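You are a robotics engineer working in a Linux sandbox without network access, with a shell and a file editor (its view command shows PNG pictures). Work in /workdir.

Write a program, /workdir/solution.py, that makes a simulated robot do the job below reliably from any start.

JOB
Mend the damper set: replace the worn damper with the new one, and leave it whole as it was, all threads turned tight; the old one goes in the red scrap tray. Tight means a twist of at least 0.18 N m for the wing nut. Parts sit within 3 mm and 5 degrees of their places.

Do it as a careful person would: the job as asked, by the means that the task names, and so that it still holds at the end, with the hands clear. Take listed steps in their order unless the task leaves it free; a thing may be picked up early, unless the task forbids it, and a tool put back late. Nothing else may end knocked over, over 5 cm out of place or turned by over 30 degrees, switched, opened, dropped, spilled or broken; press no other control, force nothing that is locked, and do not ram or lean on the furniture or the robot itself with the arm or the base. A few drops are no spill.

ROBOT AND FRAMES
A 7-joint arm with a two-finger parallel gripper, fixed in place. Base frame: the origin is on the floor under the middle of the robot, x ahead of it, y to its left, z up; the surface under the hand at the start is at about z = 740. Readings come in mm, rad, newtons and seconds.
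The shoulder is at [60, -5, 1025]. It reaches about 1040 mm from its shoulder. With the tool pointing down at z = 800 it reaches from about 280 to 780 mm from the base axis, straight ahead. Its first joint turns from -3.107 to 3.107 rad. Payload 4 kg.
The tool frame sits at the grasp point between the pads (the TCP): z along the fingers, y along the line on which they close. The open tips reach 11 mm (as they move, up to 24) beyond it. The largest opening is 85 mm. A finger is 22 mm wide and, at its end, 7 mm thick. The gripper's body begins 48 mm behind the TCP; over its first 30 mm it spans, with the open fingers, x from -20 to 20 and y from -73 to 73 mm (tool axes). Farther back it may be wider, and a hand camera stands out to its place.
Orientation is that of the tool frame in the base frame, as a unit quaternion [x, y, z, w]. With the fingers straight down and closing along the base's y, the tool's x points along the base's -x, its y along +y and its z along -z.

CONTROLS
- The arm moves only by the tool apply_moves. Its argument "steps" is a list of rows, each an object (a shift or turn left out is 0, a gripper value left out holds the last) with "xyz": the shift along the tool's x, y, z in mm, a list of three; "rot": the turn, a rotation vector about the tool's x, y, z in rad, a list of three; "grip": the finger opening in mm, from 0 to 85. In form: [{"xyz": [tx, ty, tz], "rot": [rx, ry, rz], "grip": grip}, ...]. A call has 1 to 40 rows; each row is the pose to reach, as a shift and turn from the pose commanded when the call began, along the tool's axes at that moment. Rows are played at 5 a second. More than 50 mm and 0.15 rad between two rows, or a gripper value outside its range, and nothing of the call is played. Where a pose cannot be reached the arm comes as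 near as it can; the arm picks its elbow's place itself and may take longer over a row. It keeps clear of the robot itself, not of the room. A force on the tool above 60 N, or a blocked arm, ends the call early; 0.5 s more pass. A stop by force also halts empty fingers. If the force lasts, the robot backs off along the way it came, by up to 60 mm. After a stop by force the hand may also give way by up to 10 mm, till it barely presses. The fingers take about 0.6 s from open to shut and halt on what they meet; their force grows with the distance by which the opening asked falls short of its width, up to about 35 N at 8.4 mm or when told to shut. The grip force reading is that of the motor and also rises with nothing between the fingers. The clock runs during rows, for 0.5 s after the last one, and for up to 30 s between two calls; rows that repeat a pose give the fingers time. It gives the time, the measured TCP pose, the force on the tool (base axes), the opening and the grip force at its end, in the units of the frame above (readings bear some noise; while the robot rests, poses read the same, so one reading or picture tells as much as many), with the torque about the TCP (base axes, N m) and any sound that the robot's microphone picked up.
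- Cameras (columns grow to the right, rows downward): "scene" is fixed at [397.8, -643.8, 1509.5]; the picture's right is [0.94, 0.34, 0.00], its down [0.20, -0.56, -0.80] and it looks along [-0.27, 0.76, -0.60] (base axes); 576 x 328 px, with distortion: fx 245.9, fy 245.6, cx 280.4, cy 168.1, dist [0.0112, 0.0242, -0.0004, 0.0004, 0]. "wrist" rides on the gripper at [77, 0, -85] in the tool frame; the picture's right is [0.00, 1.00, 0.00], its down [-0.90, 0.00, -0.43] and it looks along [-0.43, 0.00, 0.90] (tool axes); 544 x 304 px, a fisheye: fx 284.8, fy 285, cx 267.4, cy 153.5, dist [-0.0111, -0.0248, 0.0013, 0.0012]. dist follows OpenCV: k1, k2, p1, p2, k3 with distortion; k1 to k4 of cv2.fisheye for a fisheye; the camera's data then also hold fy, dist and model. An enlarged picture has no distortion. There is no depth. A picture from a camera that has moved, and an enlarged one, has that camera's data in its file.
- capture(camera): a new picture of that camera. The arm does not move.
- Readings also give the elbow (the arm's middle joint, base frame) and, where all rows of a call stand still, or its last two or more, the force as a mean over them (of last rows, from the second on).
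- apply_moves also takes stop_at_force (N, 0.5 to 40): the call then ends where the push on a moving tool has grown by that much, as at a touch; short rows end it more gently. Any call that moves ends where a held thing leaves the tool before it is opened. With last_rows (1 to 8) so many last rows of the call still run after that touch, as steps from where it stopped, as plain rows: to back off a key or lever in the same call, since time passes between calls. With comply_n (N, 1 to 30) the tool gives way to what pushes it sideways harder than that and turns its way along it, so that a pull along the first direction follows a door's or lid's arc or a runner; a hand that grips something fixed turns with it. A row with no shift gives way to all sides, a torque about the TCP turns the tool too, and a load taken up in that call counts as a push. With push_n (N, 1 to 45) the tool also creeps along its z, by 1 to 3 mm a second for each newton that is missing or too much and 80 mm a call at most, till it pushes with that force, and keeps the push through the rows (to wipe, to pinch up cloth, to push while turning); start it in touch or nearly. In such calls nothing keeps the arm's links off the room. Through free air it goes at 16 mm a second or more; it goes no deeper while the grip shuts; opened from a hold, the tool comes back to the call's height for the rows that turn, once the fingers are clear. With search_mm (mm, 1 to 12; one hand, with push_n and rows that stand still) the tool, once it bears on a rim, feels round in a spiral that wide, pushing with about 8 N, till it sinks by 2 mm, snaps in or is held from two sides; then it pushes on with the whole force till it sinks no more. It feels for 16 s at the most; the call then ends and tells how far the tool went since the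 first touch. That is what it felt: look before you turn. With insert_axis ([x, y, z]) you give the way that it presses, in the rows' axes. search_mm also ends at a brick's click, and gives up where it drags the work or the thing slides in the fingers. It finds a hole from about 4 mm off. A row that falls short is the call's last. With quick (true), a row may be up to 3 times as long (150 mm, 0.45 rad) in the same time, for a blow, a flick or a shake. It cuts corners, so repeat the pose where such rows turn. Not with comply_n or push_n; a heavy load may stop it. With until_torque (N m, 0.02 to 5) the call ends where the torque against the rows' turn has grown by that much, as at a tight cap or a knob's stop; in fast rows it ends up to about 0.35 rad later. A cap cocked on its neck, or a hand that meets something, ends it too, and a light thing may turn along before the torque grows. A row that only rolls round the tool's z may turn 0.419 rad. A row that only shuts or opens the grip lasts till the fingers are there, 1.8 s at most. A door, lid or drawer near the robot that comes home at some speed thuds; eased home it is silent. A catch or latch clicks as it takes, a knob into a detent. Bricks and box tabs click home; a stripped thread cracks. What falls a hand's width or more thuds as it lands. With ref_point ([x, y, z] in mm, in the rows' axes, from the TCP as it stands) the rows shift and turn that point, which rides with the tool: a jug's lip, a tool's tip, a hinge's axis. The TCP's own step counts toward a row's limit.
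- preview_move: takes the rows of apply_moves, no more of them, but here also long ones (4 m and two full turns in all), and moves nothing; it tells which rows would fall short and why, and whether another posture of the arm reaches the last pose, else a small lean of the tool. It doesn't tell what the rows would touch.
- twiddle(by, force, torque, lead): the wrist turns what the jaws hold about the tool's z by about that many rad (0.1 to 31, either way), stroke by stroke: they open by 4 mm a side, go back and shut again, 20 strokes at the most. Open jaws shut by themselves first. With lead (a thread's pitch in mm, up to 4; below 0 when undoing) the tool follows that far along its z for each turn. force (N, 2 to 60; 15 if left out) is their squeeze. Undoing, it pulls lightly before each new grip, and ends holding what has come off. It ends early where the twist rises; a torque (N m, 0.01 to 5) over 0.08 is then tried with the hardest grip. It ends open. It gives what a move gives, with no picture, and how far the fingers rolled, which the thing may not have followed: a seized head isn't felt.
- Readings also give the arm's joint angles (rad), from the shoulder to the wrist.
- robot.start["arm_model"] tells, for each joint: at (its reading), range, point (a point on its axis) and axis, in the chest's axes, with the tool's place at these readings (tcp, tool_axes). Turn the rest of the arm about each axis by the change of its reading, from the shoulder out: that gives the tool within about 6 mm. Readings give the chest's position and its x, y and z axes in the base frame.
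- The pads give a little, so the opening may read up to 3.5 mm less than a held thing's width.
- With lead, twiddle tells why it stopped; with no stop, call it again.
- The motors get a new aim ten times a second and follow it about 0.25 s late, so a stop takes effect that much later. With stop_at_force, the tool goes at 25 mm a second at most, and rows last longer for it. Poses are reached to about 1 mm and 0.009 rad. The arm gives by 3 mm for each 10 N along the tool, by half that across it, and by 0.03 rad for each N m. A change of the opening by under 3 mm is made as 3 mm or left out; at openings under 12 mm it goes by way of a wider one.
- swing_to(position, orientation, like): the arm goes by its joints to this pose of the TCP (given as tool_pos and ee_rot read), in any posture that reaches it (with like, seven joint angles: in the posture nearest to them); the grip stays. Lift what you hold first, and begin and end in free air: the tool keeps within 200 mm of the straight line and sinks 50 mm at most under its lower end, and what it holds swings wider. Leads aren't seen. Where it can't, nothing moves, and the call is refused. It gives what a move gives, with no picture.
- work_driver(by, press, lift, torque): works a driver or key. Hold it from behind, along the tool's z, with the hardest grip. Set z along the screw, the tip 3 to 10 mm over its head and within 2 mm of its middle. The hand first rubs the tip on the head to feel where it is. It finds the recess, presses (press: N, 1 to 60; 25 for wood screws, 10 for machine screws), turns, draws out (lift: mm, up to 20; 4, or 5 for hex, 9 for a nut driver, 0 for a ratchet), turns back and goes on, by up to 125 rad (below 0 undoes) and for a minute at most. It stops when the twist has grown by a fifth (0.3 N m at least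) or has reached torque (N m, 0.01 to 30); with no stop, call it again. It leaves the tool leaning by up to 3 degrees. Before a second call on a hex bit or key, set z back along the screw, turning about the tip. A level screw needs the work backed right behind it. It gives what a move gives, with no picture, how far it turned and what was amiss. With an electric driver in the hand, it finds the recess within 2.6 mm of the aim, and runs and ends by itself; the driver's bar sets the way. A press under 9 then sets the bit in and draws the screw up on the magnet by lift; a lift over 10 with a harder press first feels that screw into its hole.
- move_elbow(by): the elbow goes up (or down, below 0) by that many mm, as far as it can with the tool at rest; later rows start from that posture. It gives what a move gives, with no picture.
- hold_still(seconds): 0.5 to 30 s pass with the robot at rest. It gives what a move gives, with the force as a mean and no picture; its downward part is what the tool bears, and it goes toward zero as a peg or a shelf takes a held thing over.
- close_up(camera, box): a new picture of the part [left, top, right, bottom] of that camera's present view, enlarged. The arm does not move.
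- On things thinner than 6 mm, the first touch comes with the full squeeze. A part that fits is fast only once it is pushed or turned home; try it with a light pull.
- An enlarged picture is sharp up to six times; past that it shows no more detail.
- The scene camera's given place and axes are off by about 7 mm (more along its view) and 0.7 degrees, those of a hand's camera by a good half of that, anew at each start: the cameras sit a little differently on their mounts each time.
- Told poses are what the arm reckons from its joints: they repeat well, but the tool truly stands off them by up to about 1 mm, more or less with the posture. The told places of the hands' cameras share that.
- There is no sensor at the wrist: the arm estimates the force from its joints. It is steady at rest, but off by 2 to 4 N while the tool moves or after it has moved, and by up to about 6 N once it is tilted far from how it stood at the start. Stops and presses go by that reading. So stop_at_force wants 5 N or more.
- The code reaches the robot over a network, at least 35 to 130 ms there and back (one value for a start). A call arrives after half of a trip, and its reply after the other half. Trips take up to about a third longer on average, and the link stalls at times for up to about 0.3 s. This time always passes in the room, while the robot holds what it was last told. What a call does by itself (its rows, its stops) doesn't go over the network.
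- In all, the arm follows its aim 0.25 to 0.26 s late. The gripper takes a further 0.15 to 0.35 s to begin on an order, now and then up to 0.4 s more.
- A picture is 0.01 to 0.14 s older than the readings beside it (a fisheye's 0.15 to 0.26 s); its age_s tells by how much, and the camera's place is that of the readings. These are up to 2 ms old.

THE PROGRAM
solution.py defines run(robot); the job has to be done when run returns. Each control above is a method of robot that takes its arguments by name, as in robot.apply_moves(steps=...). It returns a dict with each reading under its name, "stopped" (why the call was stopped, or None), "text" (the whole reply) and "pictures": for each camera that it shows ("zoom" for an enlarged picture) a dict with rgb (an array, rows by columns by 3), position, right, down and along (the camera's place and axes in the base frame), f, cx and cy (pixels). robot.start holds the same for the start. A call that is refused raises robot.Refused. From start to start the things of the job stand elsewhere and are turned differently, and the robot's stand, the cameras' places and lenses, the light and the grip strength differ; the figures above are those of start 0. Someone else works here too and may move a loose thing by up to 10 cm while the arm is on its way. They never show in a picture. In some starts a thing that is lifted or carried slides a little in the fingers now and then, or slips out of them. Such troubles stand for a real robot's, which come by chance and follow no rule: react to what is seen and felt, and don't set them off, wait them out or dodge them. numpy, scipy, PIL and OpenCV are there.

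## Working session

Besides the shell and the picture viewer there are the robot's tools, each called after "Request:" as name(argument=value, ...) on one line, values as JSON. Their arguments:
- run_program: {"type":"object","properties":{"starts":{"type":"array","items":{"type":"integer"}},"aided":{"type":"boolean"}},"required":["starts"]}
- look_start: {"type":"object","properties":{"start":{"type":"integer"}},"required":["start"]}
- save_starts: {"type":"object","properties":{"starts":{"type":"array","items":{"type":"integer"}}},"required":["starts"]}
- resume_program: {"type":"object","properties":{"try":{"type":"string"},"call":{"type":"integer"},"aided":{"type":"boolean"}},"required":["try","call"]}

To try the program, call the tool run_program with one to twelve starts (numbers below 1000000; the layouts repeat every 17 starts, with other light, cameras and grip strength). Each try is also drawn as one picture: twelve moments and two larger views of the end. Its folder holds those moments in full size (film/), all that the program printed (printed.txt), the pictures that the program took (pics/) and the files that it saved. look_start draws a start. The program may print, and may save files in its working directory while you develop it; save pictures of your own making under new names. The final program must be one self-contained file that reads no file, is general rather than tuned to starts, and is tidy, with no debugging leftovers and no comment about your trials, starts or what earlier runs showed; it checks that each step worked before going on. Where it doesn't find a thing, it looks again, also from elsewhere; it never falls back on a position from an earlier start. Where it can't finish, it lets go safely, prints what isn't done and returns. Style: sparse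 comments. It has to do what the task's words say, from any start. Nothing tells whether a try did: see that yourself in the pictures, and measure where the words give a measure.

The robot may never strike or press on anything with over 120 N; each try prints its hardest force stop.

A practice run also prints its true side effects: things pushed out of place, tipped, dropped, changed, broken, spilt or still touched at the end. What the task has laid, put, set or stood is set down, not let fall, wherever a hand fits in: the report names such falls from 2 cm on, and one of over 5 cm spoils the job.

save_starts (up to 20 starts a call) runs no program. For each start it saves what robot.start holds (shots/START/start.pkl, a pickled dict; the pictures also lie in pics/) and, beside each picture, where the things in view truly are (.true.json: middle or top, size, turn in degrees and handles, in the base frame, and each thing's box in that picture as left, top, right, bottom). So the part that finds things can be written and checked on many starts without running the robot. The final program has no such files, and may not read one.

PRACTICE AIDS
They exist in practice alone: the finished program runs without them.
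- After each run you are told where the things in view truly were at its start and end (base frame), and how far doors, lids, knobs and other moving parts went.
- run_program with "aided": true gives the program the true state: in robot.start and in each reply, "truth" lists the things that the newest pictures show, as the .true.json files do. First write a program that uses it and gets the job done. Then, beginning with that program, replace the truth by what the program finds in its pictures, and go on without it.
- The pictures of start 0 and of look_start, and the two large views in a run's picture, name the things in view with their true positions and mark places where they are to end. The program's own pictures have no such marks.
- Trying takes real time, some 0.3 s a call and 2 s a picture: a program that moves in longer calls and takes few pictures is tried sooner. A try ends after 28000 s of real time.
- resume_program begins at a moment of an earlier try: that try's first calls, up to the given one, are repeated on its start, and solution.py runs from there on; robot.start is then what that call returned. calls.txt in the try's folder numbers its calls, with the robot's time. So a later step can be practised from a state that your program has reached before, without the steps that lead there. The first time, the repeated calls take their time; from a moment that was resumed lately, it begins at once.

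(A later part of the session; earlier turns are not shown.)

```bash
cd /workdir && cat src/g_bench.py src/h_damper.py
```

```text
# ---------------------------------------------------------------- the bench

class Part:
    def __init__(self, name, shape, width):
        self.name, self.shape, self.width = name, shape, width
        self.pose = None   # where it was last seen or left
        self.grip = None   # its pose in the tool's frame while it is held
        self.spot = None   # the free place chosen for it
        self.astray = False


class Bench:
    """Knows where the set and the loose parts are, and picks things up and lays them down."""

    def __init__(self, robot):
        self.arm = Arm(robot)
        self.slots, self.rail_on = tuple(range(len(SLOTS))), True
        self.nuts = [Part("wing nut", NUT, 14.0) for _ in range(2)]
        self.rail = Part("rail", RAIL, 18.0)
        self.new, self.worn = Part("new damper", DAMPER, 54.0), Part("worn damper", DAMPER, 54.0)
        self.holding, self.regrasps = None, 0
        self.reserved, self.barred, self.before = np.zeros((0, 3)), [], []

    @property
    def model(self):
        return set_shape(self.slots, self.rail_on)

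    @property
    def bulk(self):
        return bulk_shape(self.rail_on), self.frame

    def set_frame(self, frame):
        """The bench's frame is the set's, with x turned away from the robot."""
        self.frame = frame
        away = (frame[0] - self.arm.model.shoulder) @ frame[1][:, 0] > 0
        self.ahead = heading(frame[1][:, 0]) + (0 if away else PI)
        self.bench = level(*frame[0][:2], self.ahead)
        self.arm.hills = [(frame, (125, 155), 148)]

    def hints(self, shot):
        _, tray = scan(shot, TRAY_LOOK, np.zeros(2), 900)[0]
        places = [(score + 0.2 * (150 < norm(pose[0] - tray[0]) < 420), pose)
                  for score, pose in scan(shot, SET_LOOK, np.zeros(2), 800, 3) if norm(pose[0][:2]) > 400]
        return [pose for score, pose in sorted(places, key=lambda place: -place[0]) if score > 0.55]

    def first_shots(self):
        arm, pictures = self.arm, self.arm.robot.start["pictures"]
        wrist = arm.snap()
        arm.table, spot = wrist.table, arm.pose[0]
        yield Shot(pictures["scene"])
        yield wrist
        for twist in (0, 1.2, -1.2, 2.2, -2.2):
            arm.go((vec(*spot[:2], TABLE + 380), pointing(heading(spot) + twist, 0.8 if twist else 0.5)))
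            yield arm.snap()

    def find_set(self):
        for shot in self.first_shots():
            for hint in self.hints(shot):
                if self.spot_set(hint):
                    return
        raise Trouble("the damper set is nowhere to be seen")

    def spot_set(self, hint):
        self.set_frame(hint)
        self.arm.view(put(self.bench, -30 * EX), 440, self.ahead, 0.45)
        whole = self.arm.snap()
        self.arm.table = whole.table = whole.table_colour()
        guess = level(*(place := scan(whole, SET_LOOK, hint[0], 200)[0][1])[0][:2], heading(place[1][:, 0]))
        shots = [self.arm.snap(square(guess[0] + 40 * EZ, 160))]
        spread = vec(15, 15, 4, 0.01, 0.01, 0.1)
        guess, _ = fit(shots, set_shape((), self.rail_on, False), guess, spread, (16, 12, 8, 5, 3))
        frame, score = max((fit(shots, self.model, (guess[0], turn(flip * EZ) @ guess[1]), spread / 3, (3, 2, 1.5, 1))
                            for flip in (0, PI)), key=lambda result: result[1])
        if score > 0.35:
            self.set_frame(level(*frame[0][:2], heading(frame[1][:, 0])))
        return score > 0.35

    def calibrate(self):
        """Measures the set and the hand camera's mount together, from all sides."""
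        shots = []
        for side, tilt, distance in ((0, 0.1, 270), (-PI / 2, 0.7, 240), (-PI / 2, -0.15, 260), (PI / 2, -0.1, 240), (PI / 2, 0.6, 240)):
            self.arm.view(put(self.frame, 70 * EZ), distance, self.ahead + side, tilt)
            shots.append(self.arm.snap(put(self.frame, lattice([-105, 105], [-130, 130], [70]))))
            self.before.append((self.arm.aim, self.arm.snap()))
        frame, spread = self.frame, (8, 8, 0.6, 0.002, 0.002, 0.03)
        for _ in range(2):
            frame = level(*frame[0][:2], heading(frame[1][:, 0]))
            frame = place_camera(shots, set_shape(self.slots, self.rail_on, False), frame, spread)
            frame, score = fit(shots, self.model, frame, spread, (3, 2, 1.5, 1, 0.7, 0.5), calibrate=True)
        if score < 0.45:
            raise Trouble("the set cannot be measured")
        self.set_frame(frame)
        return shots

    def refit_set(self, shots, others=()):
        """The set's pose as the arm sees it from its present posture."""
        frame, score = fit(shots, self.model, self.frame, (1.5, 1.5, 0.5, 0.002, 0.002, 0.008), (2.5, 1.5, 1, 0.7, 0.5), others)
        if score < 0.3:
            raise Trouble("the set is not where it was")
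        return frame

    def survey(self):
        self.overview = []
        for y in (-380, -60, 250):
            self.arm.view(put(self.bench, vec(-190, y, 0)), 440, self.ahead, 0.45)
            self.overview.append(self.arm.snap())
            if len(self.before) < 8:
                self.before.append((self.arm.aim, self.overview[-1]))
        cells = lattice(np.arange(-600, 0, 5), np.arange(-200, 201, 20), [0])
        self.front = np.percentile(cells[bare(self.overview, put(self.bench, cells)), 0], 3)

    def clear(self, shots, points):
        """Which points lie over bare table, by these shots or, where they do not show it, by the overview."""
        feet = points * [1, 1, 0] + TABLE * EZ
        free = bare(shots, points, self.bulk[0].gap(put(inverse(self.frame), feet)) < 28)
        unseen = ~free
        for shot in shots:
            unseen[unseen] = ~shot.sees(feet[unseen], 6)
        free[unseen] = bare(self.overview, points[unseen])
        return free

    def taken(self, but=None):
        parts = [part for part in (*self.nuts, self.rail, self.new) if part.pose and part is not but]
        return np.vstack([self.reserved] + [put(part.pose, part.shape.points[::8]) for part in parts])

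    def free_spot(self, part, near, clearance, length=0, burden=None):
        """A bare place in front of the set, at an easy reach."""
        xs, ys = np.arange(-430, -40, 10), np.arange(-600, 510, 10)
        local = lattice(xs, ys, [0])
        cells = put(self.bench, local)
        radius = norm((cells - self.arm.model.shoulder)[:, :2])
        awkward = norm(local - near) / 4 + abs(radius - radius.clip(420, 590)) + 1e3 * (abs(local[:, 1] + 90) > 420)
        for _ in range(4):
            free = bare(self.overview, cells) & (norm(cells[:, None, :2] - self.taken(part)[:, :2]).min(1, initial=99) > 10)
            room = 10 * cv2.distanceTransform(np.pad(np.uint8(free).reshape(len(xs), -1), 1), cv2.DIST_L2, 5)[1:-1, 1:-1]
            room = cv2.erode(room, np.ones((1, length // 10 + 1))).ravel()
            cost = awkward + 5 * np.clip(clearance - room, 0, None)
            if burden:
                shortlist = [i for i in np.argsort(cost) if not (local[i] % 30).any()][:30]
                spot = cells[min(shortlist, key=lambda i: cost[i] + 200 * min(burden(cells[i]), 9))]
            else:
                spot = cells[cost.argmin()]
            self.arm.view(spot, 330, self.ahead, 0.4)
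            patch = spot + lattice(np.arange(-40, 41, 8), np.arange(-40 - length / 2, 41 + length / 2, 8), [0]) @ self.bench[1].T
            if part.pose:
                patch = patch[norm(patch - part.pose[0]) > 75]
            if bare([self.arm.snap()], patch).sum() >= 0.97 * len(patch):
                return spot
            self.survey()
        raise Trouble(f"there is no free place for the {part.name}")

    def burden(self, pose, opening, shots, known=()):
        """0 for an easy pose, more where the arm is cramped or tall things may be near, infinite where the hand does not fit."""
        ease, wrist = self.arm.model.ease(pose), put(inverse(self.bench), self.arm.model.wrist(pose))
        local = hand_points(round(opening))
        points, margin = put(pose, local), 0.8 + 0.045 * (tip_reach(opening) - local[:, 2])
        height = points[:, 2] - TABLE
        if ease < 0.03 or (height < margin - 1).any() or abs(wrist[1] + 100) > 570 or wrist[0] > 160:
            return np.inf
        if any(norm(p - pose[0]) < 15 and norm(rotvec(R @ pose[1].T)) < 0.3 for p, R in self.barred):
            return np.inf
        unknown = (height < 110) & (put(inverse(self.bench), points)[:, 0] > self.front)
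        parked = [(part.shape, part.pose) for part in (*self.nuts, self.rail) if part.pose and part is not self.holding]
        for shape, frame in (self.bulk, *parked, *known):
            inner = put(inverse(frame), points)
            if (shape.gap(inner) < margin).any():
                return np.inf
            unknown &= shape.gap(inner * [1, 1, 0] + EZ) > 8
        unknown[unknown] = ~self.clear(shots, points[unknown])
        return np.inf if (height[unknown] < 58).any() else unknown.sum() / 30 + 3 * max(0.35 - ease, 0)

    def easiest(self, part, grasps, opening, shots):
        burden, grasp = cheapest((self.burden(grasp, opening, shots), grasp) for grasp in grasps)
        if burden == np.inf:
            raise Trouble(f"there is no room to take the {part.name}")
        return grasp

    def reach_for(self, part, grasp, opening, others=()):
        """Takes a last look at the part from just over it, then brings the open fingers round it."""
        arm, part.astray = self.arm, True
        arm.grip(opening)
        arm.go(arm.lifted(grasp, grasp[0][2] + 25))
        shot = arm.snap(put(part.pose, part.shape.corners))
        pose, score = fit([shot], part.shape, part.pose, (2, 2, 0.3, 0.01, 0.01, 0.06), (4, 2.5, 1.5, 1, 0.6), others)
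        if score < 0.35:
            raise Trouble(f"the {part.name} is not where it was")
        shift = turn(rotvec(pose[1] @ part.pose[1].T) * EZ)
        grasp = (grasp[0] - part.pose[0]) @ shift.T + vec(*pose[0][:2], part.pose[0][2]), shift @ grasp[1]
        part.pose = pose
        arm.line((vec(*grasp[0][:2], arm.aim[0][2]), grasp[1]))
        if arm.lower(grasp, 4.0) > 2:
            self.barred.append(grasp)
            raise Trouble(f"the fingers do not get round the {part.name}")
        arm.settle(grasp, 0.4, 2)

    def close_on(self, part, width):
        arm = self.arm
        arm.grip(0)
        arm.rest()
        if not max(width - 3.6, 0.8) < arm.opening < width + 2.5:
            arm.grip(min(width + 14, 85))
            raise Trouble(f"the fingers miss the {part.name}")

    def hold(self, part):
        self.holding, self.arm.held, part.astray = part, self.arm.opening, False
        self.set_grip(part, chain(inverse(self.arm.pose), part.pose))

    def take(self, part, grasp, opening, width=None, others=()):
        self.reach_for(part, grasp, opening, others)
        self.close_on(part, width or part.width)
        self.hold(part)

    def set_grip(self, part, grip):
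        part.grip, self.arm.load = grip, put(grip, part.shape.corners)

    def look_in_hand(self, part, shot=None):
        """Measures how the part lies in the fingers, where it can slide only along the pads."""
        arm = self.arm
        shots = [(shot or arm.snap(put(arm.pose, arm.load))).from_tool()]
        grip, score = fit(shots, part.shape, part.grip, (0.6, 0.6, 0.4, 0.015, 0.015, 0.015), (2, 1.2, 0.8, 0.5, 0.5))
        if score < 0.55:
            slides = [nudge(part.grip, vec(x, 0, z, 0, angle, 0))
                      for x, z, angle in lattice([-5, 0, 5], [0, 5], [-0.36, -0.18, 0, 0.18, 0.36])]
            grip, score = max((grip, score), best_fit(shots, part.shape, slides, (4, 1.2, 4, 0.07, 0.15, 0.07), 4),
                              key=lambda result: result[1])
        if score < 0.35:
            raise Trouble(f"the {part.name} cannot be made out in the fingers")
        self.set_grip(part, grip)

    def lay(self, part, pose, opening, floor=105.0):
        """Sets the held part down at a pose, by touch, and lets go."""
        arm = self.arm
        arm.go(raised(chain(pose, inverse(part.grip)), 12), floor)
        self.look_in_hand(part)
        goal = chain(pose, inverse(part.grip))
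        arm.line(raised(goal, 10))
        if arm.lower(raised(goal, -6), 1.5) > 12:
            self.barred.append(goal)
            raise Trouble(f"something is in the way of the {part.name}")
        arm.rest()
        arm.aim = raised(arm.pose, 0.3)
        self.let_go(part, opening)
        arm.rise(30)

    def let_go(self, part, opening):
        part.pose, part.grip, self.holding = chain(self.arm.pose, part.grip), None, None
        self.arm.grip(opening)

    def attempt(self, step, *args):
        """Does a step, and takes it up again where something went amiss."""
        for tries in range(4):
            try:
                if tries:
                    self.arm.aim = self.arm.pose
                    self.arm.rise(25)
                return step(*args)
            except Trouble as trouble:
                last, part = trouble, self.holding
                if part and not self.arm.held:
                    self.let_go(part, 85)
                    part.astray = True
        raise last

    def open_wide(self):
        if not self.holding and self.arm.opening < 80:
            self.arm.grip(85)

    def look_round(self, point, half, distance=230):
        """Enlarged pictures of a place from two sides."""
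        self.open_wide()
        sides = sorted((self.ahead + PI / 2, self.ahead - PI / 2), key=lambda yaw: abs(wrap(yaw - heading(self.arm.pose[1][:, 0]))))
        for yaw in sides:
            self.arm.view(point, distance, yaw, 0.05)
            yield self.arm.snap(square(point, half))

    def search(self, look, least, last, first=(), close=130):
        """Yields likely places of a thing on the table: round its last pose, then all over the bench."""
        places = [(last[0], close), (last[0], 250)] if last else []
        spots = (*first, (-20, -210), (-230, -200), (-230, 50), (-20, 230), (-230, 280), (-230, -450), (130, 0))
        for place, half in places + [(put(self.bench, vec(x, y, 0)), 200) for x, y in dict.fromkeys(spots)]:
            place = vec(*place[:2], TABLE)
            self.open_wide()
            self.arm.view(place, 130 + half, self.ahead, 0.42)
            shot = self.arm.snap(square(place, half) if half < 140 else None)
            yield from (pose for score, pose in scan(shot, look, place, 1.3 * half, 3) if score > least)


# ---------------------------------------------------------------- handling dampers

HEAD_DOWN, WIRE_UP = 0.71, PI
TURNS = (WIRE_UP, 2.8, 2.5, HEAD_DOWN)
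ASKEW = lattice([-6, 0, 6], [-0.14, 0, 0.14], [-0.22, -0.11, 0, 0.11, 0.22])


def end_grasp(pose, angle, flip, depth):
    """The tool pose that takes a damper by its ends; at angle 0 from over its head, below 0 from the wire's side."""
    z, y = vec(0, -np.sin(angle), -np.cos(angle)), flip * EX
    return chain(pose, (z * (depth - tip_reach(54)), np.array([np.cross(y, z), y, z]).T))


def off_table(grasp, opening, gap):
    tips = hand_points(round(opening))
    return raised(grasp, max(0, TABLE + gap - put(grasp, tips[tips[:, 2] > 0])[:, 2].min()))


def end_grasps(pose, angles, askew=((0, 0, 0),)):
    """Grasps by the ends; each row of askew is a shift along the pads, a lean and a turn about the fingers."""
    ends = put(pose, np.outer([27, -27], EX))
    for angle, flip, depth in lattice(angles, [1, -1], [9, 5]):
        plain = end_grasp(pose, angle, flip, depth)
        for shift, lean, skew in askew if plain[1][2, 2] < -0.42 else ():
            R = turn(plain[1] @ vec(lean, 0, skew))
            grasp = pose[0] + R @ (plain[0] - pose[0] + shift * plain[1][:, 0]), R @ plain[1]
            grasp = off_table(off_table(grasp, 54, 1.4), 66, 1.4)
            x, _, z = put(inverse(grasp), ends).T
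            if abs(x.mean()) < 9.5 and z.max() < tip_reach(54) - 1.5:
                yield grasp


def wire_grasps(pose):
    along = unit(np.cross(EZ, np.cross(pose[1][:, 2], EZ)))
    for back, tilt, flip in lattice([12, 20], [-0.3, 0, 0.3], [0, PI]):
        R = pointing(heading(along) + flip, tilt)
        yield off_table((put(pose, WIRE_TIP + back * EZ) - R[:, 2] * (tip_reach(2) - 6), R), 2, 0.0)


def laying(grip, pitch, yaw, place, opening, drop=3.0):
    """The tool pose that lays a held damper down, or None where the hand would be on the table first."""
    pose = resting(DAMPER, lying(pitch, 0, yaw), place)
    tool = chain(raised(pose, place[2] - TABLE), inverse(grip))
    local = hand_points(round(opening))
    lack = (place[2] + 0.045 * (tip_reach(opening) - local[:, 2]) - put(tool, local)[:, 2]).max()
    return raised(tool, max(lack, 0)) if lack < drop else None


def turning_cost(grasp, grip, width):
    """Low for a grasp that brings a damper near to lying with its wire on top."""
    for rank, pitch in enumerate(TURNS):
        tool = laying(grip, pitch, 0, TABLE * EZ, width)
        if tool:
            askew = norm(grip[1][[0, 2], 0]) + 0.02 * abs(grip[0][0])
            return 2 * (pitch == HEAD_DOWN) + 0.2 * rank + grasp[1][2, 2] + tool[1][2, 2] + 0.05 * grip[0][2] + 2 * askew
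    return np.inf


class DamperWork(Bench):
    def measure_damper(self, part, felts):
        shots = list(self.look_round(felts[0], 62))
        score, felts, shot = max(((*scan(shot, FELT_LOOK, felts[0], 25)[0], shot) for shot in shots), key=lambda found: found[0])
        if score < 0.35:
            return None
        pose, score = best_fit(shots, DAMPER, damper_guesses(shot, felts), (4, 4, 3, 0.15, 0.15, 0.15), 5,
                               [self.bulk])
        self.arm.view(felts[0], 260, self.ahead, 0.45)
        return (pose, shots + [self.arm.snap()]) if score > 0.42 else None

    def find_damper(self, part):
        for felts in self.search(FELT_LOOK, 0.52, part.pose):
            found = self.measure_damper(part, felts)
            if found:
                part.pose, shots = found
                return shots
        raise Trouble(f"the {part.name} is nowhere to be seen")

    def upright_grasp(self, pose, shots):
        """A grasp from which the damper can go into the set, if it lies right for one."""
        for grasp in end_grasps(pose, np.arange(-0.5, -0.75, -0.05)):
            if grasp[1][2, 0] > 0 and self.burden(grasp, 66, shots) < (0.8 if self.regrasps < 4 else 3):
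                return grasp
        return None

    def best_grasp(self, pose, shots, worth):
        """The grasp and its width that cost least by `worth`; in a tight place it may be askew or by the wire."""
        for grasps, width in ((end_grasps(pose, np.arange(-PI, PI, 0.07)), 54.0),
                              (end_grasps(pose, np.arange(-PI, PI, 0.1), ASKEW), 54.0), (wire_grasps(pose), 2.5)):
            options = [(worth(grasp, chain(inverse(grasp), pose), width), grasp) for grasp in grasps]
            cost, grasp = cheapest((cost + self.burden(grasp, width + 12, shots), grasp) for cost, grasp in options if cost < np.inf)
            if cost < np.inf:
                return grasp, width
        raise Trouble("there is no room to take the damper")

    def next_burden(self, spot, pitch, yaw):
        """The burden of taking a damper again that was laid down like this."""
        after = resting(DAMPER, lying(HEAD_DOWN if pitch == HEAD_DOWN else WIRE_UP, 0, yaw), spot)
        grasp = next(grasp for grasp in end_grasps(after, [PI if pitch == HEAD_DOWN else -0.55])
                     if (grasp[1][2, 0] < 0) == (pitch == HEAD_DOWN))
        return min(self.burden(raised(grasp, 2), 66, self.overview), 3)

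    def spot_burden(self, spot):
        first, last = (np.array([self.next_burden(spot, pitch, yaw) for yaw in np.arange(16) * PI / 8])
                       for pitch in (HEAD_DOWN, WIRE_UP))
        return first.min() + (last + 0.15 * np.roll(last, 8)).min()

    def turned_over(self, part, width):
        """How to lay the held damper down so that it is easy to take again."""
        for pitch in TURNS:
            options = []
            for yaw in np.arange(32) * PI / 16:
                tool = laying(part.grip, pitch, yaw, part.spot, width, 7)
                if tool:
                    cost = self.burden(raised(tool, 2), width + 12, self.overview)
                    options.append((cost + self.next_burden(part.spot, pitch, yaw), chain(tool, part.grip)))
            cost, pose = cheapest(options)
            if cost < np.inf:
                return pose
        raise Trouble("the damper cannot be laid down as it is held")

    def ready_damper(self):
        """Turns the new damper over, a regrasp at a time, till it can be taken from over its head."""
        part = self.new
        while self.regrasps < 14:
            if self.holding is not part:
                shots = self.find_damper(part)
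                grasp = self.upright_grasp(part.pose, shots)
                if grasp:
                    hand = put(grasp, hand_points(66))
                    self.reserved = hand[hand[:, 2] < TABLE + 90]
                    return grasp
                self.reserved = self.reserved[:0]
                if part.spot is None or norm(part.spot - part.pose[0]) > 40 or self.regrasps > 3:
                    part.spot = self.free_spot(part, vec(-230, -100, 0), 90, burden=self.spot_burden)
                grasp, width = self.best_grasp(part.pose, shots, turning_cost)
                self.take(part, grasp, width + 12, width)
                self.arm.rise(35)
            self.look_in_hand(part)
            self.regrasps += 1
            width, near = self.arm.held, norm(self.arm.pose[0] - part.spot) < 100
            self.lay(part, self.turned_over(part, width), width + 14, 30 if near else 105)
        raise Trouble("the new damper does not come to lie right")
```

```bash
cd /workdir && cat src/i_job.py; cat build.sh; ls dev; cat dev/dbg.py
```

```text
# ---------------------------------------------------------------- wing nuts

NUT_GRIP, NUT_OPENING = 26.0, 44.0
TIGHT = 0.45  # N m; well over the twist asked for, since the reading is rough


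class NutWork(DamperWork):
    def stud(self, i, height=STUD_TOP):
        return chain(self.frame, (vec(0, (2 * i - 1) * STUD_Y, height), np.eye(3)))

    def nut_grasp(self, pose, twist):
        """The tool pose on a nut's axis with the pads along its wings, as near to that twist as may be."""
        yaw = self.arm.model.bearing(pose) + twist
        return pose[0] + NUT_GRIP * EZ, pointing(yaw + wrap(heading(pose[1][:, 0]) - yaw, PI))

    def see_nut(self, i):
        """The pose of the nut on a stud, or None where there is none."""
        seat = self.stud(i, RAIL_TOP)
        shots = list(self.look_round(seat[0] + 8 * EZ, 24, 170))
        guesses = [(seat[0] + lift * EZ, turn(yaw * EZ)) for lift, yaw in lattice([0, 4], np.arange(12) * PI / 12)]
        pose, score = best_fit(shots, NUT, guesses, (1, 1, 2.5, 0.01, 0.01, 0.15), 3)
        return pose if score > 0.45 else None

    def is_threaded(self):
        """Tries the nut in the fingers with a light pull."""
        arm, before = self.arm, self.arm.pose[0][2]
        home = arm.aim
        arm.line(raised(home, before - home[0][2] + 3), 1.5)
        fast = arm.pose[0][2] - before < 1.5
        if fast:
            arm.line(home)
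        return fast

    def beside(self, i):
        """A place next to a stud, so that a nut need not be carried over the strings."""
        stud = put(inverse(self.bench), self.stud(i)[0])
        place = put(self.bench, vec(-50, 1.5 * stud[1], STUD_TOP + NUT_GRIP + 10))
        return place, pointing(heading(place - self.arm.model.shoulder) + PI / 2)

    def unscrew(self, nut):
        arm = self.arm
        self.reach_for(nut, self.nut_grasp(nut.pose, -1.0), NUT_OPENING)
        for _ in range(24):
            self.close_on(nut, nut.width)
            angle = PI / 2 - arm.model.twist(arm.aim)
            arm.spin(angle, THREAD_PITCH * angle / (2 * PI))
            if not self.is_threaded():
                nut.pose = chain(arm.pose, (NUT_GRIP * EZ, pointing(0)))
                return self.hold(nut)
            arm.grip(NUT_OPENING)
            arm.spin(-PI)
        raise Trouble("a wing nut does not come off")

    def parking(self, spot):
        """The pose in which a nut is stood at a spot."""
        return level(*spot[:2], heading(spot - self.arm.model.shoulder) + PI / 2)

    def park(self, i):
        self.arm.go(self.beside(i))
        self.lay(self.nuts[i], self.parking(self.nuts[i].spot), NUT_OPENING)

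    def nut_off(self, i):
        nut = self.nuts[i]
        if self.holding is not nut:
            seat = self.see_nut(i)
            if seat is None:
                return self.find_nut(nut)
            nut.spot = self.free_spot(nut, put(inverse(self.bench), self.beside(i)[0]) * EY - 190 * EX, 50, burden=lambda spot:
                                      self.burden(self.nut_grasp(self.parking(spot), PI / 2), 85, self.overview))
            nut.pose = seat
            self.unscrew(nut)
            self.arm.rise(12)
        self.park(i)

    def find_nut(self, nut):
        for place in self.search(NUT_LOOK, 0.4, nut.pose, close=50):
            shots = list(self.look_round(place[0], 28, 170))
            guesses = [level(*place[0][:2], yaw) for yaw in np.arange(12) * PI / 12]
            pose, score = best_fit(shots, NUT, guesses, (3, 3, 0.7, 0.01, 0.01, 0.15), 5)
            if score > 0.5:
                nut.pose = pose
                return shots
        raise Trouble("a wing nut is nowhere to be seen")

    def start_nut(self, i):
        """Sets the held nut on its stud and gives it its first half turn."""
        arm, nut, stud = self.arm, self.nuts[i], self.stud(i)
        R = pointing(arm.model.bearing(stud) + PI / 2)
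        aside = stud[0] + NUT_GRIP * EZ - 20 * R[:, 0], R
        arm.go(arm.lifted(aside, aside[0][2] + 10))
        shot = arm.snap(np.vstack([put(arm.pose, arm.load), square(stud[0], 10)]))
        self.look_in_hand(nut, shot)
        if norm(nut.grip[1][:2, 2]) > 0.07 or norm(nut.grip[0][:2]) > 1.5:
            self.park(i)
            raise Trouble("a wing nut has shifted in the fingers")
        stud, score = fit([shot], STUD, stud, (1.5, 1.5, 0.2, 0.003, 0.003, 0.003), (3, 2, 1, 0.6, 0.4),
                          [(NUT, chain(arm.pose, nut.grip))])
        if score < 0.35:
            raise Trouble("a stud cannot be made out")
        goal = stud[0] - R @ nut.grip[0], R
        arm.line(raised(goal, 4), 5.0)
        arm.settle(raised(goal, 4), 0.2)
        arm.lower(raised(goal, -3), 1.0)
        arm.aim = vec(*goal[0][:2], arm.pose[0][2] - 0.5), R
        arm.spin(-PI, -THREAD_PITCH / 2, 0.3, until_torque=TIGHT)
        if not self.is_threaded():
            raise Trouble("a wing nut does not catch its thread")
        self.let_go(nut, NUT_OPENING)
        nut.astray = True
        arm.rise(1.5)

    def screw_down(self, nut):
        """Turns a started nut down in half turns till it is tight; the fingers are open round it."""
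        arm = self.arm
        for _ in range(20):
            if arm.model.twist(arm.aim) < -0.8:
                arm.spin(PI)
            self.close_on(nut, nut.width)
            angle = -PI / 2 - arm.model.twist(arm.aim)
            arm.spin(angle, THREAD_PITCH * angle / (2 * PI), 0.3, until_torque=TIGHT)
            seated = arm.stopped
            if seated:
                arm.spin(-0.16, step=0.08)
            twist = arm.torque[2]
            arm.grip(NUT_OPENING)
            if seated and twist - arm.torque[2] > TIGHT:
                return
        raise Trouble("a wing nut does not come tight")

    def nut_on(self, i):
        arm, nut = self.arm, self.nuts[i]
        seat = self.holding is not nut and nut.astray and self.see_nut(i)
        if seat:
            nut.pose = seat
            self.reach_for(nut, self.nut_grasp(seat, 1.0), NUT_OPENING)
        else:
            if self.holding is not nut:
                shots = self.find_nut(nut)
                grasps = [self.nut_grasp(nut.pose, twist) for twist in (PI / 2, -PI / 2)]
                self.take(nut, self.easiest(nut, grasps, NUT_OPENING, shots), NUT_OPENING)
                arm.rise(20)
                arm.go(self.beside(i))
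            self.start_nut(i)
        self.screw_down(nut)
        arm.rise(20)
        seat = self.see_nut(i)
        if not seat or seat[0][2] > self.stud(i, RAIL_TOP)[0][2] + 2:
            raise Trouble("a wing nut is not down on the rail")
        nut.pose = None


# ---------------------------------------------------------------- the job

RAIL_GRIP, RAIL_OPENING = vec(0, 38, 26), 40.0


class Job(NutWork):
    def prepare(self):
        self.find_set()
        shots = self.calibrate()
        self.slot = self.worn_slot(shots)
        self.survey()

    def worn_slot(self, shots):
        """The worn damper's head is paler and redder than the others."""
        looks = []
        for slot in SLOTS:
            seen = []
            for shot in shots:
                points = put(slot, lattice([-18, -14, 14, 18], [-3, 0, 3], [10]))
                points = put(self.frame, points[~self.model.hides(put(inverse(self.frame), shot.eye), points, -0.5)])
                seen += list(lookup(shot.logs, shot.project(points[shot.sees(points)])) @ [2, 0, 1])
            looks.append(np.median(seen))
        if np.diff(np.sort(looks))[-1] < 0.3:
            raise Trouble("no damper looks worn")
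        return int(np.argmax(looks))

    def rail_grasp(self, pose):
        """Off the middle, so that the camera has one of the holes in view."""
        model = self.arm.model
        side = min((1, -1), key=lambda s: abs(wrap(heading(s * self.frame[1][:, 1]) - model.bearing(self.frame))))
        return put(pose, RAIL_GRIP * [1, side, 1]), pointing(heading(side * pose[1][:, 1]))

    def rail_off(self):
        arm, rail = self.arm, self.rail
        if self.holding is not rail:
            if not self.rail_on:
                return self.find_rail()
            rail.spot = self.free_spot(rail, vec(-190, 0, 0), 50, 240, lambda spot:
                                       self.burden(self.rail_grasp(level(*spot[:2], self.ahead)), 85, self.overview))
            rail.pose = raised(self.frame, RAIL_SEAT)
            self.take(rail, self.rail_grasp(rail.pose), RAIL_OPENING)
            self.rail_on = False
            arm.rise(32, 4.0)
        self.look_in_hand(rail)
        self.lay(rail, level(*rail.spot[:2], heading(self.frame[1][:, 0])), RAIL_OPENING)

    def clear_of_strings(self, tool):
        tips = put(chain(inverse(self.frame), tool), hand_points(54))
        return raised(tool, max(0, STRING_TOP + 1 - tips[:, 2].min()))

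    def find_tray(self):
        for place in self.search(TRAY_LOOK, 0.6, None, [(-20, 230)]):
            self.arm.view(place[0], 330, self.ahead, 0.42)
            shot = self.arm.snap()
            score, pose = scan(shot, TRAY_LOOK, place[0], 40)[0]
            if score > 0.7:
                return level(*pose[0][:2], heading(pose[1][:, 0])), shot
        raise Trouble("the scrap tray is nowhere to be seen")

    def into_tray(self, grip, tray, shots):
        """The pose in which the held damper lies in the middle of the tray."""
        options = []
        for pitch, yaw in lattice([3.5, 3.65], np.arange(32) * PI / 16):
            place = tray[0] + TRAY_FLOOR * EZ + 20 * lying(pitch, 0, yaw)[:, 2] * [1, 1, 0]
            tool = laying(grip, pitch, yaw, place, 54, 9)
            if tool:
                options.append((pitch + self.burden(raised(tool, 2), 66, shots, [(TRAY, tray)]), chain(tool, grip)))
        cost, pose = cheapest(options)
        if cost == np.inf:
            raise Trouble("there is no room to reach into the tray")
        return pose

    def see_in_slot(self):
        """The pose of the damper in the worn one's slot, or None where there is none."""
        seat = chain(self.frame, SLOTS[self.slot])
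        shots = list(self.look_round(seat[0] + 5 * EZ, 50, 170))
        pose, score = best_fit(shots, DAMPER, [raised(seat, z) for z in range(0, 31, 6)], (2, 2, 4, 0.05, 0.05, 0.05), 4,
                               [(self.model, self.frame)])
        return pose if score > 0.5 else None

    def worn_out(self):
        arm, worn = self.arm, self.worn
        self.slots = tuple(i for i in self.slots if i != self.slot)
        tray, shot = self.find_tray()
        if self.holding is not worn:
            worn.pose = self.see_in_slot()
            if not worn.pose:
                raise Trouble("the worn damper is lost")
            grasps = [end_grasp(worn.pose, -0.6, flip, 5) for flip in (1, -1)]
            grasp = self.clear_of_strings(min(grasps, key=lambda pose: pose[1][2, 0]))
            self.take(worn, grasp, 66, others=[(self.model, self.frame)])
            arm.rise(74, 5.0)
        self.look_in_hand(worn)
        self.lay(worn, self.into_tray(worn.grip, tray, [shot]), 66)

    def aim_at(self, part, seat, height, points):
        """Brings the held part over its seat in the set, by a picture that shows both. Returns the seat."""
        arm = self.arm
        shot = arm.snap(put(self.frame, points))
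        self.look_in_hand(part, shot)
        seat = chain(self.refit_set([shot], [(part.shape, chain(arm.pose, part.grip))]), seat)
        goal = chain(raised(seat, height), inverse(part.grip))
        arm.line(goal, 5.0)
        arm.settle(goal)
        return seat

    def insert(self):
        arm, new, slot = self.arm, self.new, SLOTS[self.slot]
        if self.holding is not new:
            self.take(new, self.ready_damper(), 66)
            arm.rise(35)
        self.look_in_hand(new)
        self.reserved = self.reserved[:0]
        arm.go(chain(raised(chain(self.frame, slot), 76), inverse(new.grip)))
        for height in (76, 36):
            seat = self.aim_at(new, slot, 36, put(slot, lattice([-40, 40], [-14, 0], [-30, height + 12])))
        for x, y in ((0, 0), (0, 2), (0, -2), (2, 0), (-2, 0), (0, 4), (0, -4)):
            goal = self.clear_of_strings(chain(chain(seat, (vec(x, y, 0), np.eye(3))), inverse(new.grip)))
            arm.line(raised(goal, 34 - (chain(goal, new.grip)[0] - seat[0])[2]))
            if arm.lower(goal, 1.5) < 10:
                break
            arm.rise(4)
        else:
            raise Trouble("the new damper's wire does not find its bushing")
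        self.let_go(new, 66)
        new.astray = True
        arm.rise(40)

    def new_in(self):
        new = self.new
        pose = self.holding is not new and new.astray and self.see_in_slot()
        if not pose:
            self.insert()
            pose = self.see_in_slot()
        if not pose or norm(pose[0] - put(self.frame, SLOTS[self.slot][0])) > 2.5:
            raise Trouble("the new damper does not sit in its place")
        new.pose, self.slots = None, tuple(range(len(SLOTS)))

    def find_rail(self):
        rail = self.rail
        for place in self.search(RAIL_LOOK, 0.5, rail.pose, close=150):
            yaw = heading(rail.pose[1][:, 0])
            guess = level(*place[0][:2], yaw + wrap(heading(place[1][:, 1]) - yaw, PI))
            shots = list(self.look_round(place[0], 130, 300))
            pose, score = fit(shots, RAIL, guess, (4, 4, 1, 0.01, 0.02, 0.05), (9, 6, 4, 2.5, 1.5, 1))
            if score > 0.45:
                rail.pose = pose
                return
        raise Trouble("the rail is nowhere to be seen")

    def rail_back(self):
        arm, rail, seat = self.arm, self.rail, (RAIL_SEAT * EZ, np.eye(3))
        if self.holding is not rail:
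            if rail.astray:
                self.find_rail()
            self.take(rail, self.rail_grasp(rail.pose), RAIL_OPENING)
            arm.rise(30)
        self.look_in_hand(rail)
        arm.go(chain(raised(chain(self.frame, seat), 30), inverse(rail.grip)))
        for _ in range(2):
            place = self.aim_at(rail, seat, 22, lattice([-70, 70], [-125, 125], [100]))
        left = arm.lower(chain(raised(place, -2), inverse(rail.grip)), 1.5)
        self.look_in_hand(rail)
        if left > 4:
            raise Trouble("the rail does not go over its studs")
        self.let_go(rail, RAIL_OPENING)
        rail.pose, self.rail_on = None, True
        arm.rise(35)


def run(robot):
    job = Job(robot)
    steps = [("finding the damper set", job.prepare), ("laying the new damper ready", job.ready_damper),
             ("taking off the first wing nut", job.nut_off, 0), ("taking off the second wing nut", job.nut_off, 1),
             ("taking off the rail", job.rail_off), ("putting the worn damper in the tray", job.worn_out),
             ("putting in the new damper", job.new_in), ("putting back the rail", job.rail_back),
             ("tightening the first wing nut", job.nut_on, 0), ("tightening the second wing nut", job.nut_on, 1)]
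    for done, (_, step, *args) in enumerate(steps):
        try:
            job.attempt(step, *args)
        except Trouble as trouble:
            print(f"Stopped, since {trouble}. Not done: {', '.join(name for name, *_ in steps[done:])}.")
            break
    else:
        print("The damper set is mended.")
#!/bin/sh
cat src/*.py "$@" > solution.py
D.pkl
D2.pkl
base.py
dampers.pkl
dbg.py
ds.py
e1.py
e2.py
e3.py
e4.py
e5.py
ed.py
f_arm_old.py
lib.py
loc.py
locv.py
m2.py
m3.py
measure.py
mont.py
room.py
show.sh
sum.sh
t1.py
t2.py
t3.py
tri.py
v.py


import pickle, json, time, os, sys, traceback
np.set_printoptions(suppress=True,precision=2,linewidth=200)
_n=[0]; _log=open('log.txt','w'); _t=[0]; _cnt=[0]
def log(*a):
    print(f'[{_cnt[0]} {_t[0]:.0f}s]',*a,file=_log); _log.flush()
def caller(k=2):
    f=sys._getframe(k); names=[]
    while f and len(names)<3:
        if not f.f_code.co_name.startswith(('<','_')): names.append(f.f_code.co_name)
        f=f.f_back
    return '<'.join(names)
def keep(shot,name):
    _n[0]+=1
    d=dict(shot.__dict__); [d.pop(k,None) for k in('tone','logs','paint','green','lit')]; d['mount']=shot.mount.copy(); shot.no=_n[0]
    pickle.dump(d,open(f'{_n[0]:03d}_{name}.pkl','wb'))
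    return shot
def state(arm,tag):
    log(tag,'p',arm.pose[0],'err',arm.pose[0]-arm.aim[0],np.degrees(rotvec(arm.pose[1]@arm.aim[1].T)),'F',arm.force,'T',arm.torque,'g',arm.opening,'q',arm.joints,(arm.stopped or '')[:150])
def ps(P): return f'{P[0]} rv{np.degrees(rotvec(P[1])).round(1)}'
_fits=[]
def _wrap(obj,name,after):
    get=(lambda: obj[name]) if isinstance(obj,dict) else (lambda: getattr(obj,name))
    try: f=get()
    except (KeyError,AttributeError): return
    def _w(*a,**k):
        r=f(*a,**k); after(r,*a,**k); return r
    obj.__setitem__(name,_w) if isinstance(obj,dict) else setattr(obj,name,_w)
def _shape_name(s): return next((k for k in('DAMPER','NUT','RAIL','STUD') if globals()[k] is s),'SET')
def _fit(r,shots,shape,pose,*a,**k):
    c=caller(2)
    if c.startswith('best_fit'): return
    _fitlog(r,shots,shape,c,pose)
def _fitlog(r,shots,shape,c,pose=None):
    log('  fit',c,_shape_name(shape),[getattr(s,'no',0) for s in shots],round(float(r[1]),2),ps(r[0]),*(('d',r[0][0]-pose[0],np.degrees(rotvec(r[0][1]@pose[1].T))) if pose else ()))
    _fits.append((_cnt[0],c,_shape_name(shape),[(getattr(s,'no',0),s.tool) for s in shots],r)); pickle.dump(_fits,open('fits.pickle','wb'))
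_wrap(globals(),'fit',_fit)
_wrap(globals(),'best_fit',lambda r,shots,shape,*a,**k:_fitlog(r,shots,shape,'best:'+caller(2)))
_wrap(globals(),'scan',lambda r,shot,*a,**k:log('  scan',caller(2),getattr(shot,'no',0),[(round(float(s),2),p[0][:2].round()) for s,p in r]))
_wrap(Arm,'snap',lambda r,*a,**k:keep(r,caller(2).split('<')[0]))
_wrap(Arm,'lower',lambda r,arm,*a,**k:state(arm,f'lower {caller(2)} left {r:.1f}'))
_wrap(Arm,'swing',lambda r,arm,*a,**k:state(arm,f'SWING {caller(2)}'))
_wrap(Arm,'spin',lambda r,arm,*a,**k:state(arm,f'spin {a[0]:.2f} {r:.2f}'))
_wrap(Arm,'grip',lambda r,arm,*a,**k:a[0]==0 and state(arm,'shut'))
_wrap(Arm,'go',lambda r,arm,*a,**k:(abs(arm.joints[2])>.7 or norm(arm.pose[0]-arm.aim[0])>1.5) and state(arm,'go '+caller(2)))
_wrap(Bench,'free_spot',lambda r,b,part,*a,**k:log('spot',part.name,r,put(inverse(b.bench),r)))
_wrap(Bench,'let_go',lambda r,b,part,*a,**k:log('let go',part.name,ps(part.pose)))
_read=Arm.read
def _r(self,reply):
    _read(self,reply); _t[0]=reply['t']; self.reply=reply
    if reply.get('sound') or 'ound' in reply.get('text','') and 'round' not in reply.get('text',''): log('SOUND',reply.get('sound'),reply['text'][-300:])
    if reply['stopped'] and 'push on the tool' not in reply['stopped']: log('STOP',caller(2),reply['stopped'][:200])
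Arm.read=_r
_ti=Trouble.__init__
def _tinit(self,*a): _ti(self,*a); log('TROUBLE',caller(2),*a)
Trouble.__init__=_tinit
class Counted:
    def __init__(s,r): s.__dict__['r']=r
    def __getattr__(s,k):
        v=getattr(s.r,k)
        if k in('start','Refused'): return v
        def f(**kw):
            r=v(**kw); _cnt[0]+=1; return r
        return f
def save(job,tag):
    r=job.arm.robot; job.arm.robot=None
    d={k:v for k,v in job.__dict__.items()}
    import copy as _c
    def enc(o):
        if isinstance(o,Shot): return ('Shot',{k:v for k,v in o.__dict__.items() if k not in('tone','logs','paint','green','lit')})
        if isinstance(o,Part): return ('Part',{k:(v if k!='shape' else _shape_name(v)) for k,v in o.__dict__.items()})
        if isinstance(o,Arm): return ('Arm',{k:v for k,v in o.__dict__.items() if k not in('model','robot','reply')})
        if isinstance(o,list): return [enc(x) for x in o]
        if isinstance(o,tuple) and any(isinstance(x,Shot) for x in o): return [enc(x) for x in o]
        return o
    pickle.dump({k:enc(v) for k,v in d.items()},open(f'state_{tag}_{_cnt[0]}.pickle','wb')); job.arm.robot=r; log('SAVED',tag)
def restore(job,f):
    def dec(o):
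        if isinstance(o,list): return [dec(x) for x in o]
        if isinstance(o,tuple) and o and isinstance(o[0],str):
            if o[0]=='Arm':
                job.arm.held,job.arm.load=o[1]['held'],o[1]['load']
                for k,v in o[1].items():
                    if k in('mount','table','hills','lens','aim'): setattr(job.arm,k,v)
                return job.arm
            x={'Shot':Shot,'Part':Part}[o[0]]; x=x.__new__(x); x.__dict__.update(o[1])
            if o[0]=='Part': x.shape=globals()[x.shape]
            return x
        return o
    for k,v in pickle.load(open(f,'rb')).items(): setattr(job,k,dec(v))
    if job.holding: job.holding=next(p for p in (*job.nuts,job.rail,job.new,job.worn) if p.grip is not None)
    _cnt[0]=int(f.split('_')[-1].split('.')[0])
def tru(job,*names):
    job.arm.snap(); r=job.arm.robot.capture(camera='wrist')
    T=r.get('truth') or []
    T=T.get('things',T) if isinstance(T,dict) else T
    for t in T:
        if any(n in t['name'] for n in names): log('  TRUE',{k:v for k,v in t.items() if k not in('box','size')})
    return r
def truth_log(job,tag,names):
    if job.arm.robot.start.get('truth') is None: return
    T=_last_truth[0] or []
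    for t in T:
        if t['name'] in names: log('  TRUE',tag,t['name'],t.get('centre'),t.get('yaw'),t.get('tilt'))
_last_truth=[None]
_ga=Counted.__getattr__
def _ga2(s,k):
    v=_ga(s,k)
    if k in('start','Refused'): return v
    def f(**kw):
        if _cnt[0]>LIMIT[0]: raise RuntimeError('too many calls')
        r=v(**kw)
        if r.get('truth') and r.get('pictures'): _last_truth[0]=r['truth']
        return r
    return f
LIMIT=[2200]
Counted.__getattr__=_ga2
_wrap(Job,'see_in_slot',lambda r,j:truth_log(j,'slot',('new damper','worn damper')))
_wrap(Arm,'grip',lambda r,arm,*a,**k:caller(2).startswith('screw_down') and log('  opened',arm.torque[2]))
_att=Bench.attempt
def _attempt(self,step,*a):
    log('STEP',step.__name__,a); r=_att(self,step,*a); save(self,step.__name__+''.join(map(str,a))); return r
Bench.attempt=_attempt
_run=run
def run(robot): _run(Counted(robot))
```

```bash
cd /workdir && cat dev/ds.py dev/loc.py dev/e5.py dev/lib.py dev/show.sh dev/sum.sh dev/ed.py; ls runs | tail -50; df -h . | tail -1
```

```text
exec(open('/workdir/dev/lib.py').read())
def shot(d,n): return load(glob.glob(f'{d}/{n:03d}_*.pkl')[0])
def case(k,tag):
    d=f'/workdir/runs/028_start{k}'
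    D=pickle.load(open(f'{d}/data_{tag}.pickle','rb'))
    g=lambda ns:[load(glob.glob(f'{d}/{n:03d}_*.pkl')[0],D['mount']) for n in ns]
    D['now'],D['before']=g(D['now']),g(D['before'])
    for p in D['parts']: p['shots']=g(p['shots'])
    return D
def changes(old,new):
    points=put(new.camera(),lattice([-150,0,150],[-100,0,100],[330]))
    M=cv2.estimateAffine2D(new.project(points),old.project(points))[0]
    was=cv2.warpAffine(old.logs,M,new.logs.shape[1::-1],flags=cv2.INTER_LINEAR|cv2.WARP_INVERSE_MAP,borderMode=cv2.BORDER_REPLICATE)
    k=cv2.getStructuringElement(cv2.MORPH_CROSS,(3,3))
    low,high=(cv2.erode(was,k)+was)/2,(cv2.dilate(was,k)+was)/2
    return new.logs-np.clip(new.logs,low,high),M
del changes
exec(open('/workdir/src/e_find.py').read())
MID={'wing nut':(NUT,vec(0,0,9)),'damper rail':(RAIL,vec(0,0,8)),'worn damper':(DAMPER,vec(0,-4.35,-23.15)),'new damper':(DAMPER,vec(0,-4.35,-23.15))}
CASES=[(int(f.split('start')[1].split('/')[0]),f.split('data_')[1][:-7]) for f in sorted(glob.glob('/workdir/runs/028_*/data_*.pickle'))]
def known_of(k,tag,D):
    d=f'/workdir/runs/028_start{k}'; F=fits(d); fr=D['frame']
    known=[(NUT,f[4][0]) for f in F if f[1].startswith('best:see_nut')]
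    md=[f[4][0] for f in F if f[1].startswith('best:measure_damper')]
    known+=[(DAMPER,md[0])]
    if tag=='nuts': known+=[(DAMPER,md[-1])]
    if tag!='nuts': known+=[(RAIL,raised(fr,RAIL_SEAT)),(DAMPER,chain(fr,SLOTS[2]))]
    if tag=='dampers': known+=[(RAIL,pickle.load(open(glob.glob(d+'/state_dampers*')[0],'rb'))['rail'][1]['pose'])]
    return known
def err(pose,name,t):
    return norm(put(pose,MID[name][1])-t['centre']), np.degrees(np.arccos(np.clip(pose[1][2,2],-1,1)))-t['tilt']
exec(open('/workdir/dev/ds.py').read())
for k,tag in CASES[int(sys.argv[1])::2]:
    if len(sys.argv)>2 and tag not in sys.argv[2:]: continue
    D=case(k,tag); known=known_of(k,tag,D); fr=D['frame']
    j=pickle.load(open(glob.glob(f'/workdir/runs/028_start{k}/state_prepare*')[0],'rb'))
    slots=tuple(range(6)) if tag=='nuts' else (0,1,3,4,5)
    views=[(n,changes(o,n,known,[])) for o,n in zip(D['before'],D['now'])]
    blocker=(set_shape(slots,tag=='nuts',False),fr)
    sense=partial(presence,views,blocker)
    for p in D['parts']:
        shape=MID[p['name']][0]; t0=time.time()
        L=lumps(shape,sense,j['bench'],p['last'][0]); dist=[round(norm(l-p['truth']['centre'])) for l in L]; t2=time.time()
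        G,m=likely_poses(shape,sense,L[np.argmin(dist)]); t1=time.time()
        pose,s=any_fit(p['shots'],shape,G,[blocker])
        print(k,p['name'],dist,f'merit {m:.2f} first',np.round(err(G[0],p['name'],p['truth'])),f'fit {s:.2f}',np.round(err(pose,p['name'],p['truth'])),f'{t2-t0:.0f} {t1-t2:.0f} {time.time()-t1:.0f}s',flush=True)
        pickle.dump((G,pose,s),open(f"/tmp/loc_{k}_{os.path.basename(p['shots'][0].name)[:3]}.pickle",'wb'))
def run(robot):
    j=Job(Counted(robot)); arm=j.arm
    rng=np.random.default_rng(int(robot.start['pictures']['wrist']['rgb'].sum())%100000)
    def things(name):
        return [t for t in (_last_truth[0] or []) if t['name']==name]
    def record(tag,parts):
        seen={}
        j.open_wide(); now=[]
        for aim,old in j.before:
            arm.go(aim,70); now.append(arm.snap())
            for t in _last_truth[0] or []:
                if 'centre' in t: seen[(t['name'],tuple(t['centre']))]=t
        out=dict(now=[s.no for s in now],before=[s.no for _,s in j.before],truth=list(seen.values()),parts=[],frame=j.frame,mount=arm.mount.copy())
        for part,name in parts:
            c=[t for t in seen.values() if t['name']==name]
            if not c: log('unseen',name); continue
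            t=min(c,key=lambda t:norm(vec(*t['centre'])[:2]-part.pose[0][:2])); p=vec(*t['centre'])
            big=part is j.rail
            shots=list(j.look_round(p,140 if big else 55,300 if big else 190))
            arm.view(p,300 if big else 190,j.ahead,0.1); shots.append(arm.snap(square(p,140 if big else 55)))
            out['parts'].append(dict(name=name,last=part.pose,truth=t,shots=[s.no for s in shots]))
            log('DROP',name,put(inverse(j.frame),part.pose[0]),'->',put(inverse(j.frame),p),t['yaw'],t['tilt'])
        pickle.dump(out,open(f'data_{tag}.pickle','wb')); save(j,tag)
    def drop(part,offset):
        goal=(arm.aim[0]+offset,arm.aim[1])
        try: arm.line(arm.lifted(raised(goal,-20),goal[0][2]))
        except Trouble: pass
        j.let_go(part,min(arm.opening+12,85)); arm.rest(); arm.rise(20)
    def disc(r0,r1,mid=None,spread=PI):
        a=(rng.uniform(-spread,spread)+(mid or 0))+j.ahead
        return rng.uniform(r0,r1)*vec(np.cos(a),np.sin(a),0)
    def safely(f,*a):
        try: f(*a)
        except Trouble:
            if j.holding: j.let_go(j.holding,85)
            arm.aim=arm.pose; arm.rise(25)
    j.attempt(j.prepare); j.attempt(j.ready_damper)
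    def nut(i):
        n=j.nuts[i]; n.pose=j.see_nut(i); j.unscrew(n); arm.rise(12)
        side=np.sign(put(inverse(j.bench),j.stud(i)[0])[1])
        drop(n,disc(4,80,side*2.3,1.0))
    for i in (0,1): safely(nut,i)
    record('nuts',[(n,'wing nut') for n in j.nuts])
    for n in j.nuts: n.pose=None
    j.attempt(j.rail_off)
    def worn():
        w=j.worn; j.slots=tuple(i for i in j.slots if i!=j.slot); w.pose=j.see_in_slot()
        grasps=[end_grasp(w.pose,-0.6,flip,5) for flip in (1,-1)]
        j.take(w,j.clear_of_strings(min(grasps,key=lambda pose:pose[1][2,0])),66,others=[(j.model,j.frame)]); arm.rise(74,5.0)
        drop(w,disc(10,200,1.7,0.5))
    safely(worn)
    def new():
        n=j.new; j.take(n,j.ready_damper(),66); arm.rise(35); j.look_in_hand(n)
        arm.go(chain(raised(chain(j.frame,SLOTS[j.slot]),76),inverse(n.grip)))
        drop(n,disc(0,110,PI,0.6)*(rng.random()<0.75))
    safely(new)
    record('dampers',[(j.worn,'worn damper'),(j.new,'new damper')])
    def rail():
        r=j.rail; j.find_rail(); j.take(r,j.rail_grasp(r.pose),RAIL_OPENING); arm.rise(30)
        arm.go(chain(raised(j.frame,RAIL_SEAT+30),inverse(r.grip)))
        drop(r,disc(2,130,PI,0.9))
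    safely(rail)
    record('rail',[(j.rail,'damper rail')])
import pickle,sys,glob,json,time,os
for f in sorted(glob.glob('/workdir/src/*.py')): exec(compile(open(f).read(),f,'exec'))
np.set_printoptions(suppress=True,precision=2,linewidth=160)
def load(f,mount=None):
    d=pickle.load(open(f,'rb'))
    s=Shot.__new__(Shot); s.__dict__.update(d)
    if mount is not None: s.mount=mount
    s.name=f
    if 'table' not in d: s.table=s.table_colour() if s.lens else load(sorted(glob.glob(os.path.dirname(f)+'/*_ov.pkl'))[0]).table
    return s
def loads(pattern,mount=None): return [load(f,mount) for f in sorted(glob.glob(pattern))]
def overlay(shot,items,z=1):
    im=cv2.resize(shot.rgb[...,::-1],None,fx=z,fy=z,interpolation=cv2.INTER_CUBIC)
    for shape,pose in items:
        w,l,_=visible_edges(shot,shape,pose,[i for i in items if i[0] is not shape])
        for u in shot.project(put(pose,l)): cv2.circle(im,tuple((((u+.5)*z-.5)*16).round().astype(int)),12,(255,255,0),-1,cv2.LINE_AA,4)
    return im
def montage(ims,cols,out='/workdir/pics/a.png'):
    ims=[i if i.ndim==3 else cv2.cvtColor(i,cv2.COLOR_GRAY2BGR) for i in ims]
    h=max(i.shape[0] for i in ims); w=max(i.shape[1] for i in ims); rows=(len(ims)+cols-1)//cols
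    M=np.zeros((rows*h,cols*w,3),np.uint8)
    for k,im in enumerate(ims): M[k//cols*h:k//cols*h+im.shape[0],k%cols*w:k%cols*w+im.shape[1]]=im
    cv2.imwrite(out,M)
def bgr(s): return np.ascontiguousarray(s.rgb[...,::-1])
def truth(d):
    t=json.load(open(d+'/truth.json')); return (vec(*t['S'][:3]),turn(t['S'][3]*EZ)),t['T']
def start_truth(k):
    T={t['name']:t for f in glob.glob(f'/workdir/shots/{k}/pics/*.true.json') for t in json.load(open(f))['things']}
    return T
class FakeRobot:
    def __init__(s,k): s.start=pickle.load(open(f'/workdir/shots/{k}/start.pkl','rb')); s.start.setdefault('stopped',None)
def offline(cls,k,f):
    src=open('/workdir/dev/dbg.py').read(); g=globals(); g['_cnt']=[0]
    exec(src[src.index('def restore'):src.index('def tru(')],g)
    j=cls(FakeRobot(k)); restore(j,f); return j
def fits(d): return pickle.load(open(d+'/fits.pickle','rb'))
#!/bin/sh
# usage: show.sh run [from-call] : condensed log
awk -v f=${2:-0} '{n=substr($1,2)+0; if(n>=f) print}' /workdir/runs/$1/log.txt | grep -v ' scan\| spin\| shut\|STOP play<line<lower' | sed 's/ F \[[^]]*\] T \[[^]]*\]//; s/<attempt//; s/<run//; s/  */ /g' | cut -c1-${3:-200}
#!/bin/sh
# usage: sum.sh NNN : troubles and tightening per run
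for d in /workdir/runs/$1_start*; do echo "== $(basename $d) $(tail -1 $d/log.txt | cut -c1-40)"; grep 'TROUBLE\|SOUND\|left the' $d/log.txt | sed 's/; the commanded.*//; s/stopped in //' | cut -c1-150 | head -${2:-8};  grep -A1 'spin -0.16' $d/log.txt | grep -o 'T \[[^]]*\]\|opened.*' | awk '{printf "%s ",$NF}'; grep 'TRUE slot new' $d/log.txt | tail -1 | cut -d' ' -f8-; done
def sub(f,a,b,n=1):
    f='/workdir/src/'+f
    s=open(f).read(); assert s.count(a)>=1,(f,a); open(f,'w').write(s.replace(a,b,n))
def between(f,a,b,new):
    f='/workdir/src/'+f
    s=open(f).read(); i=s.index(a); k=s.index(b,i) if b else len(s); open(f,'w').write(s[:i]+new+s[k:])
008_start0
009_start0
010_start0
011_start10
011_start12
011_start13
011_start15
011_start16
011_start4
011_start5
011_start7
012_start9
013_start9
014_start9
015_start9
016_start9
017_start9
018_start9
019_start5
020_start5
021_start11
021_start2
022_start9
023_start9
024_start9
025_start9
026_start0
026_start1
026_start11
026_start2
027_start1
027_start3
027_start4
027_start5
027_start6
027_start7
027_start8
027_start9
028_start0
028_start1
028_start10
028_start11
028_start12
028_start13
028_start14
028_start15
028_start16
028_start2
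028_start3
028_start6
/dev/vda        252G  5.4G   76G   7% /
```

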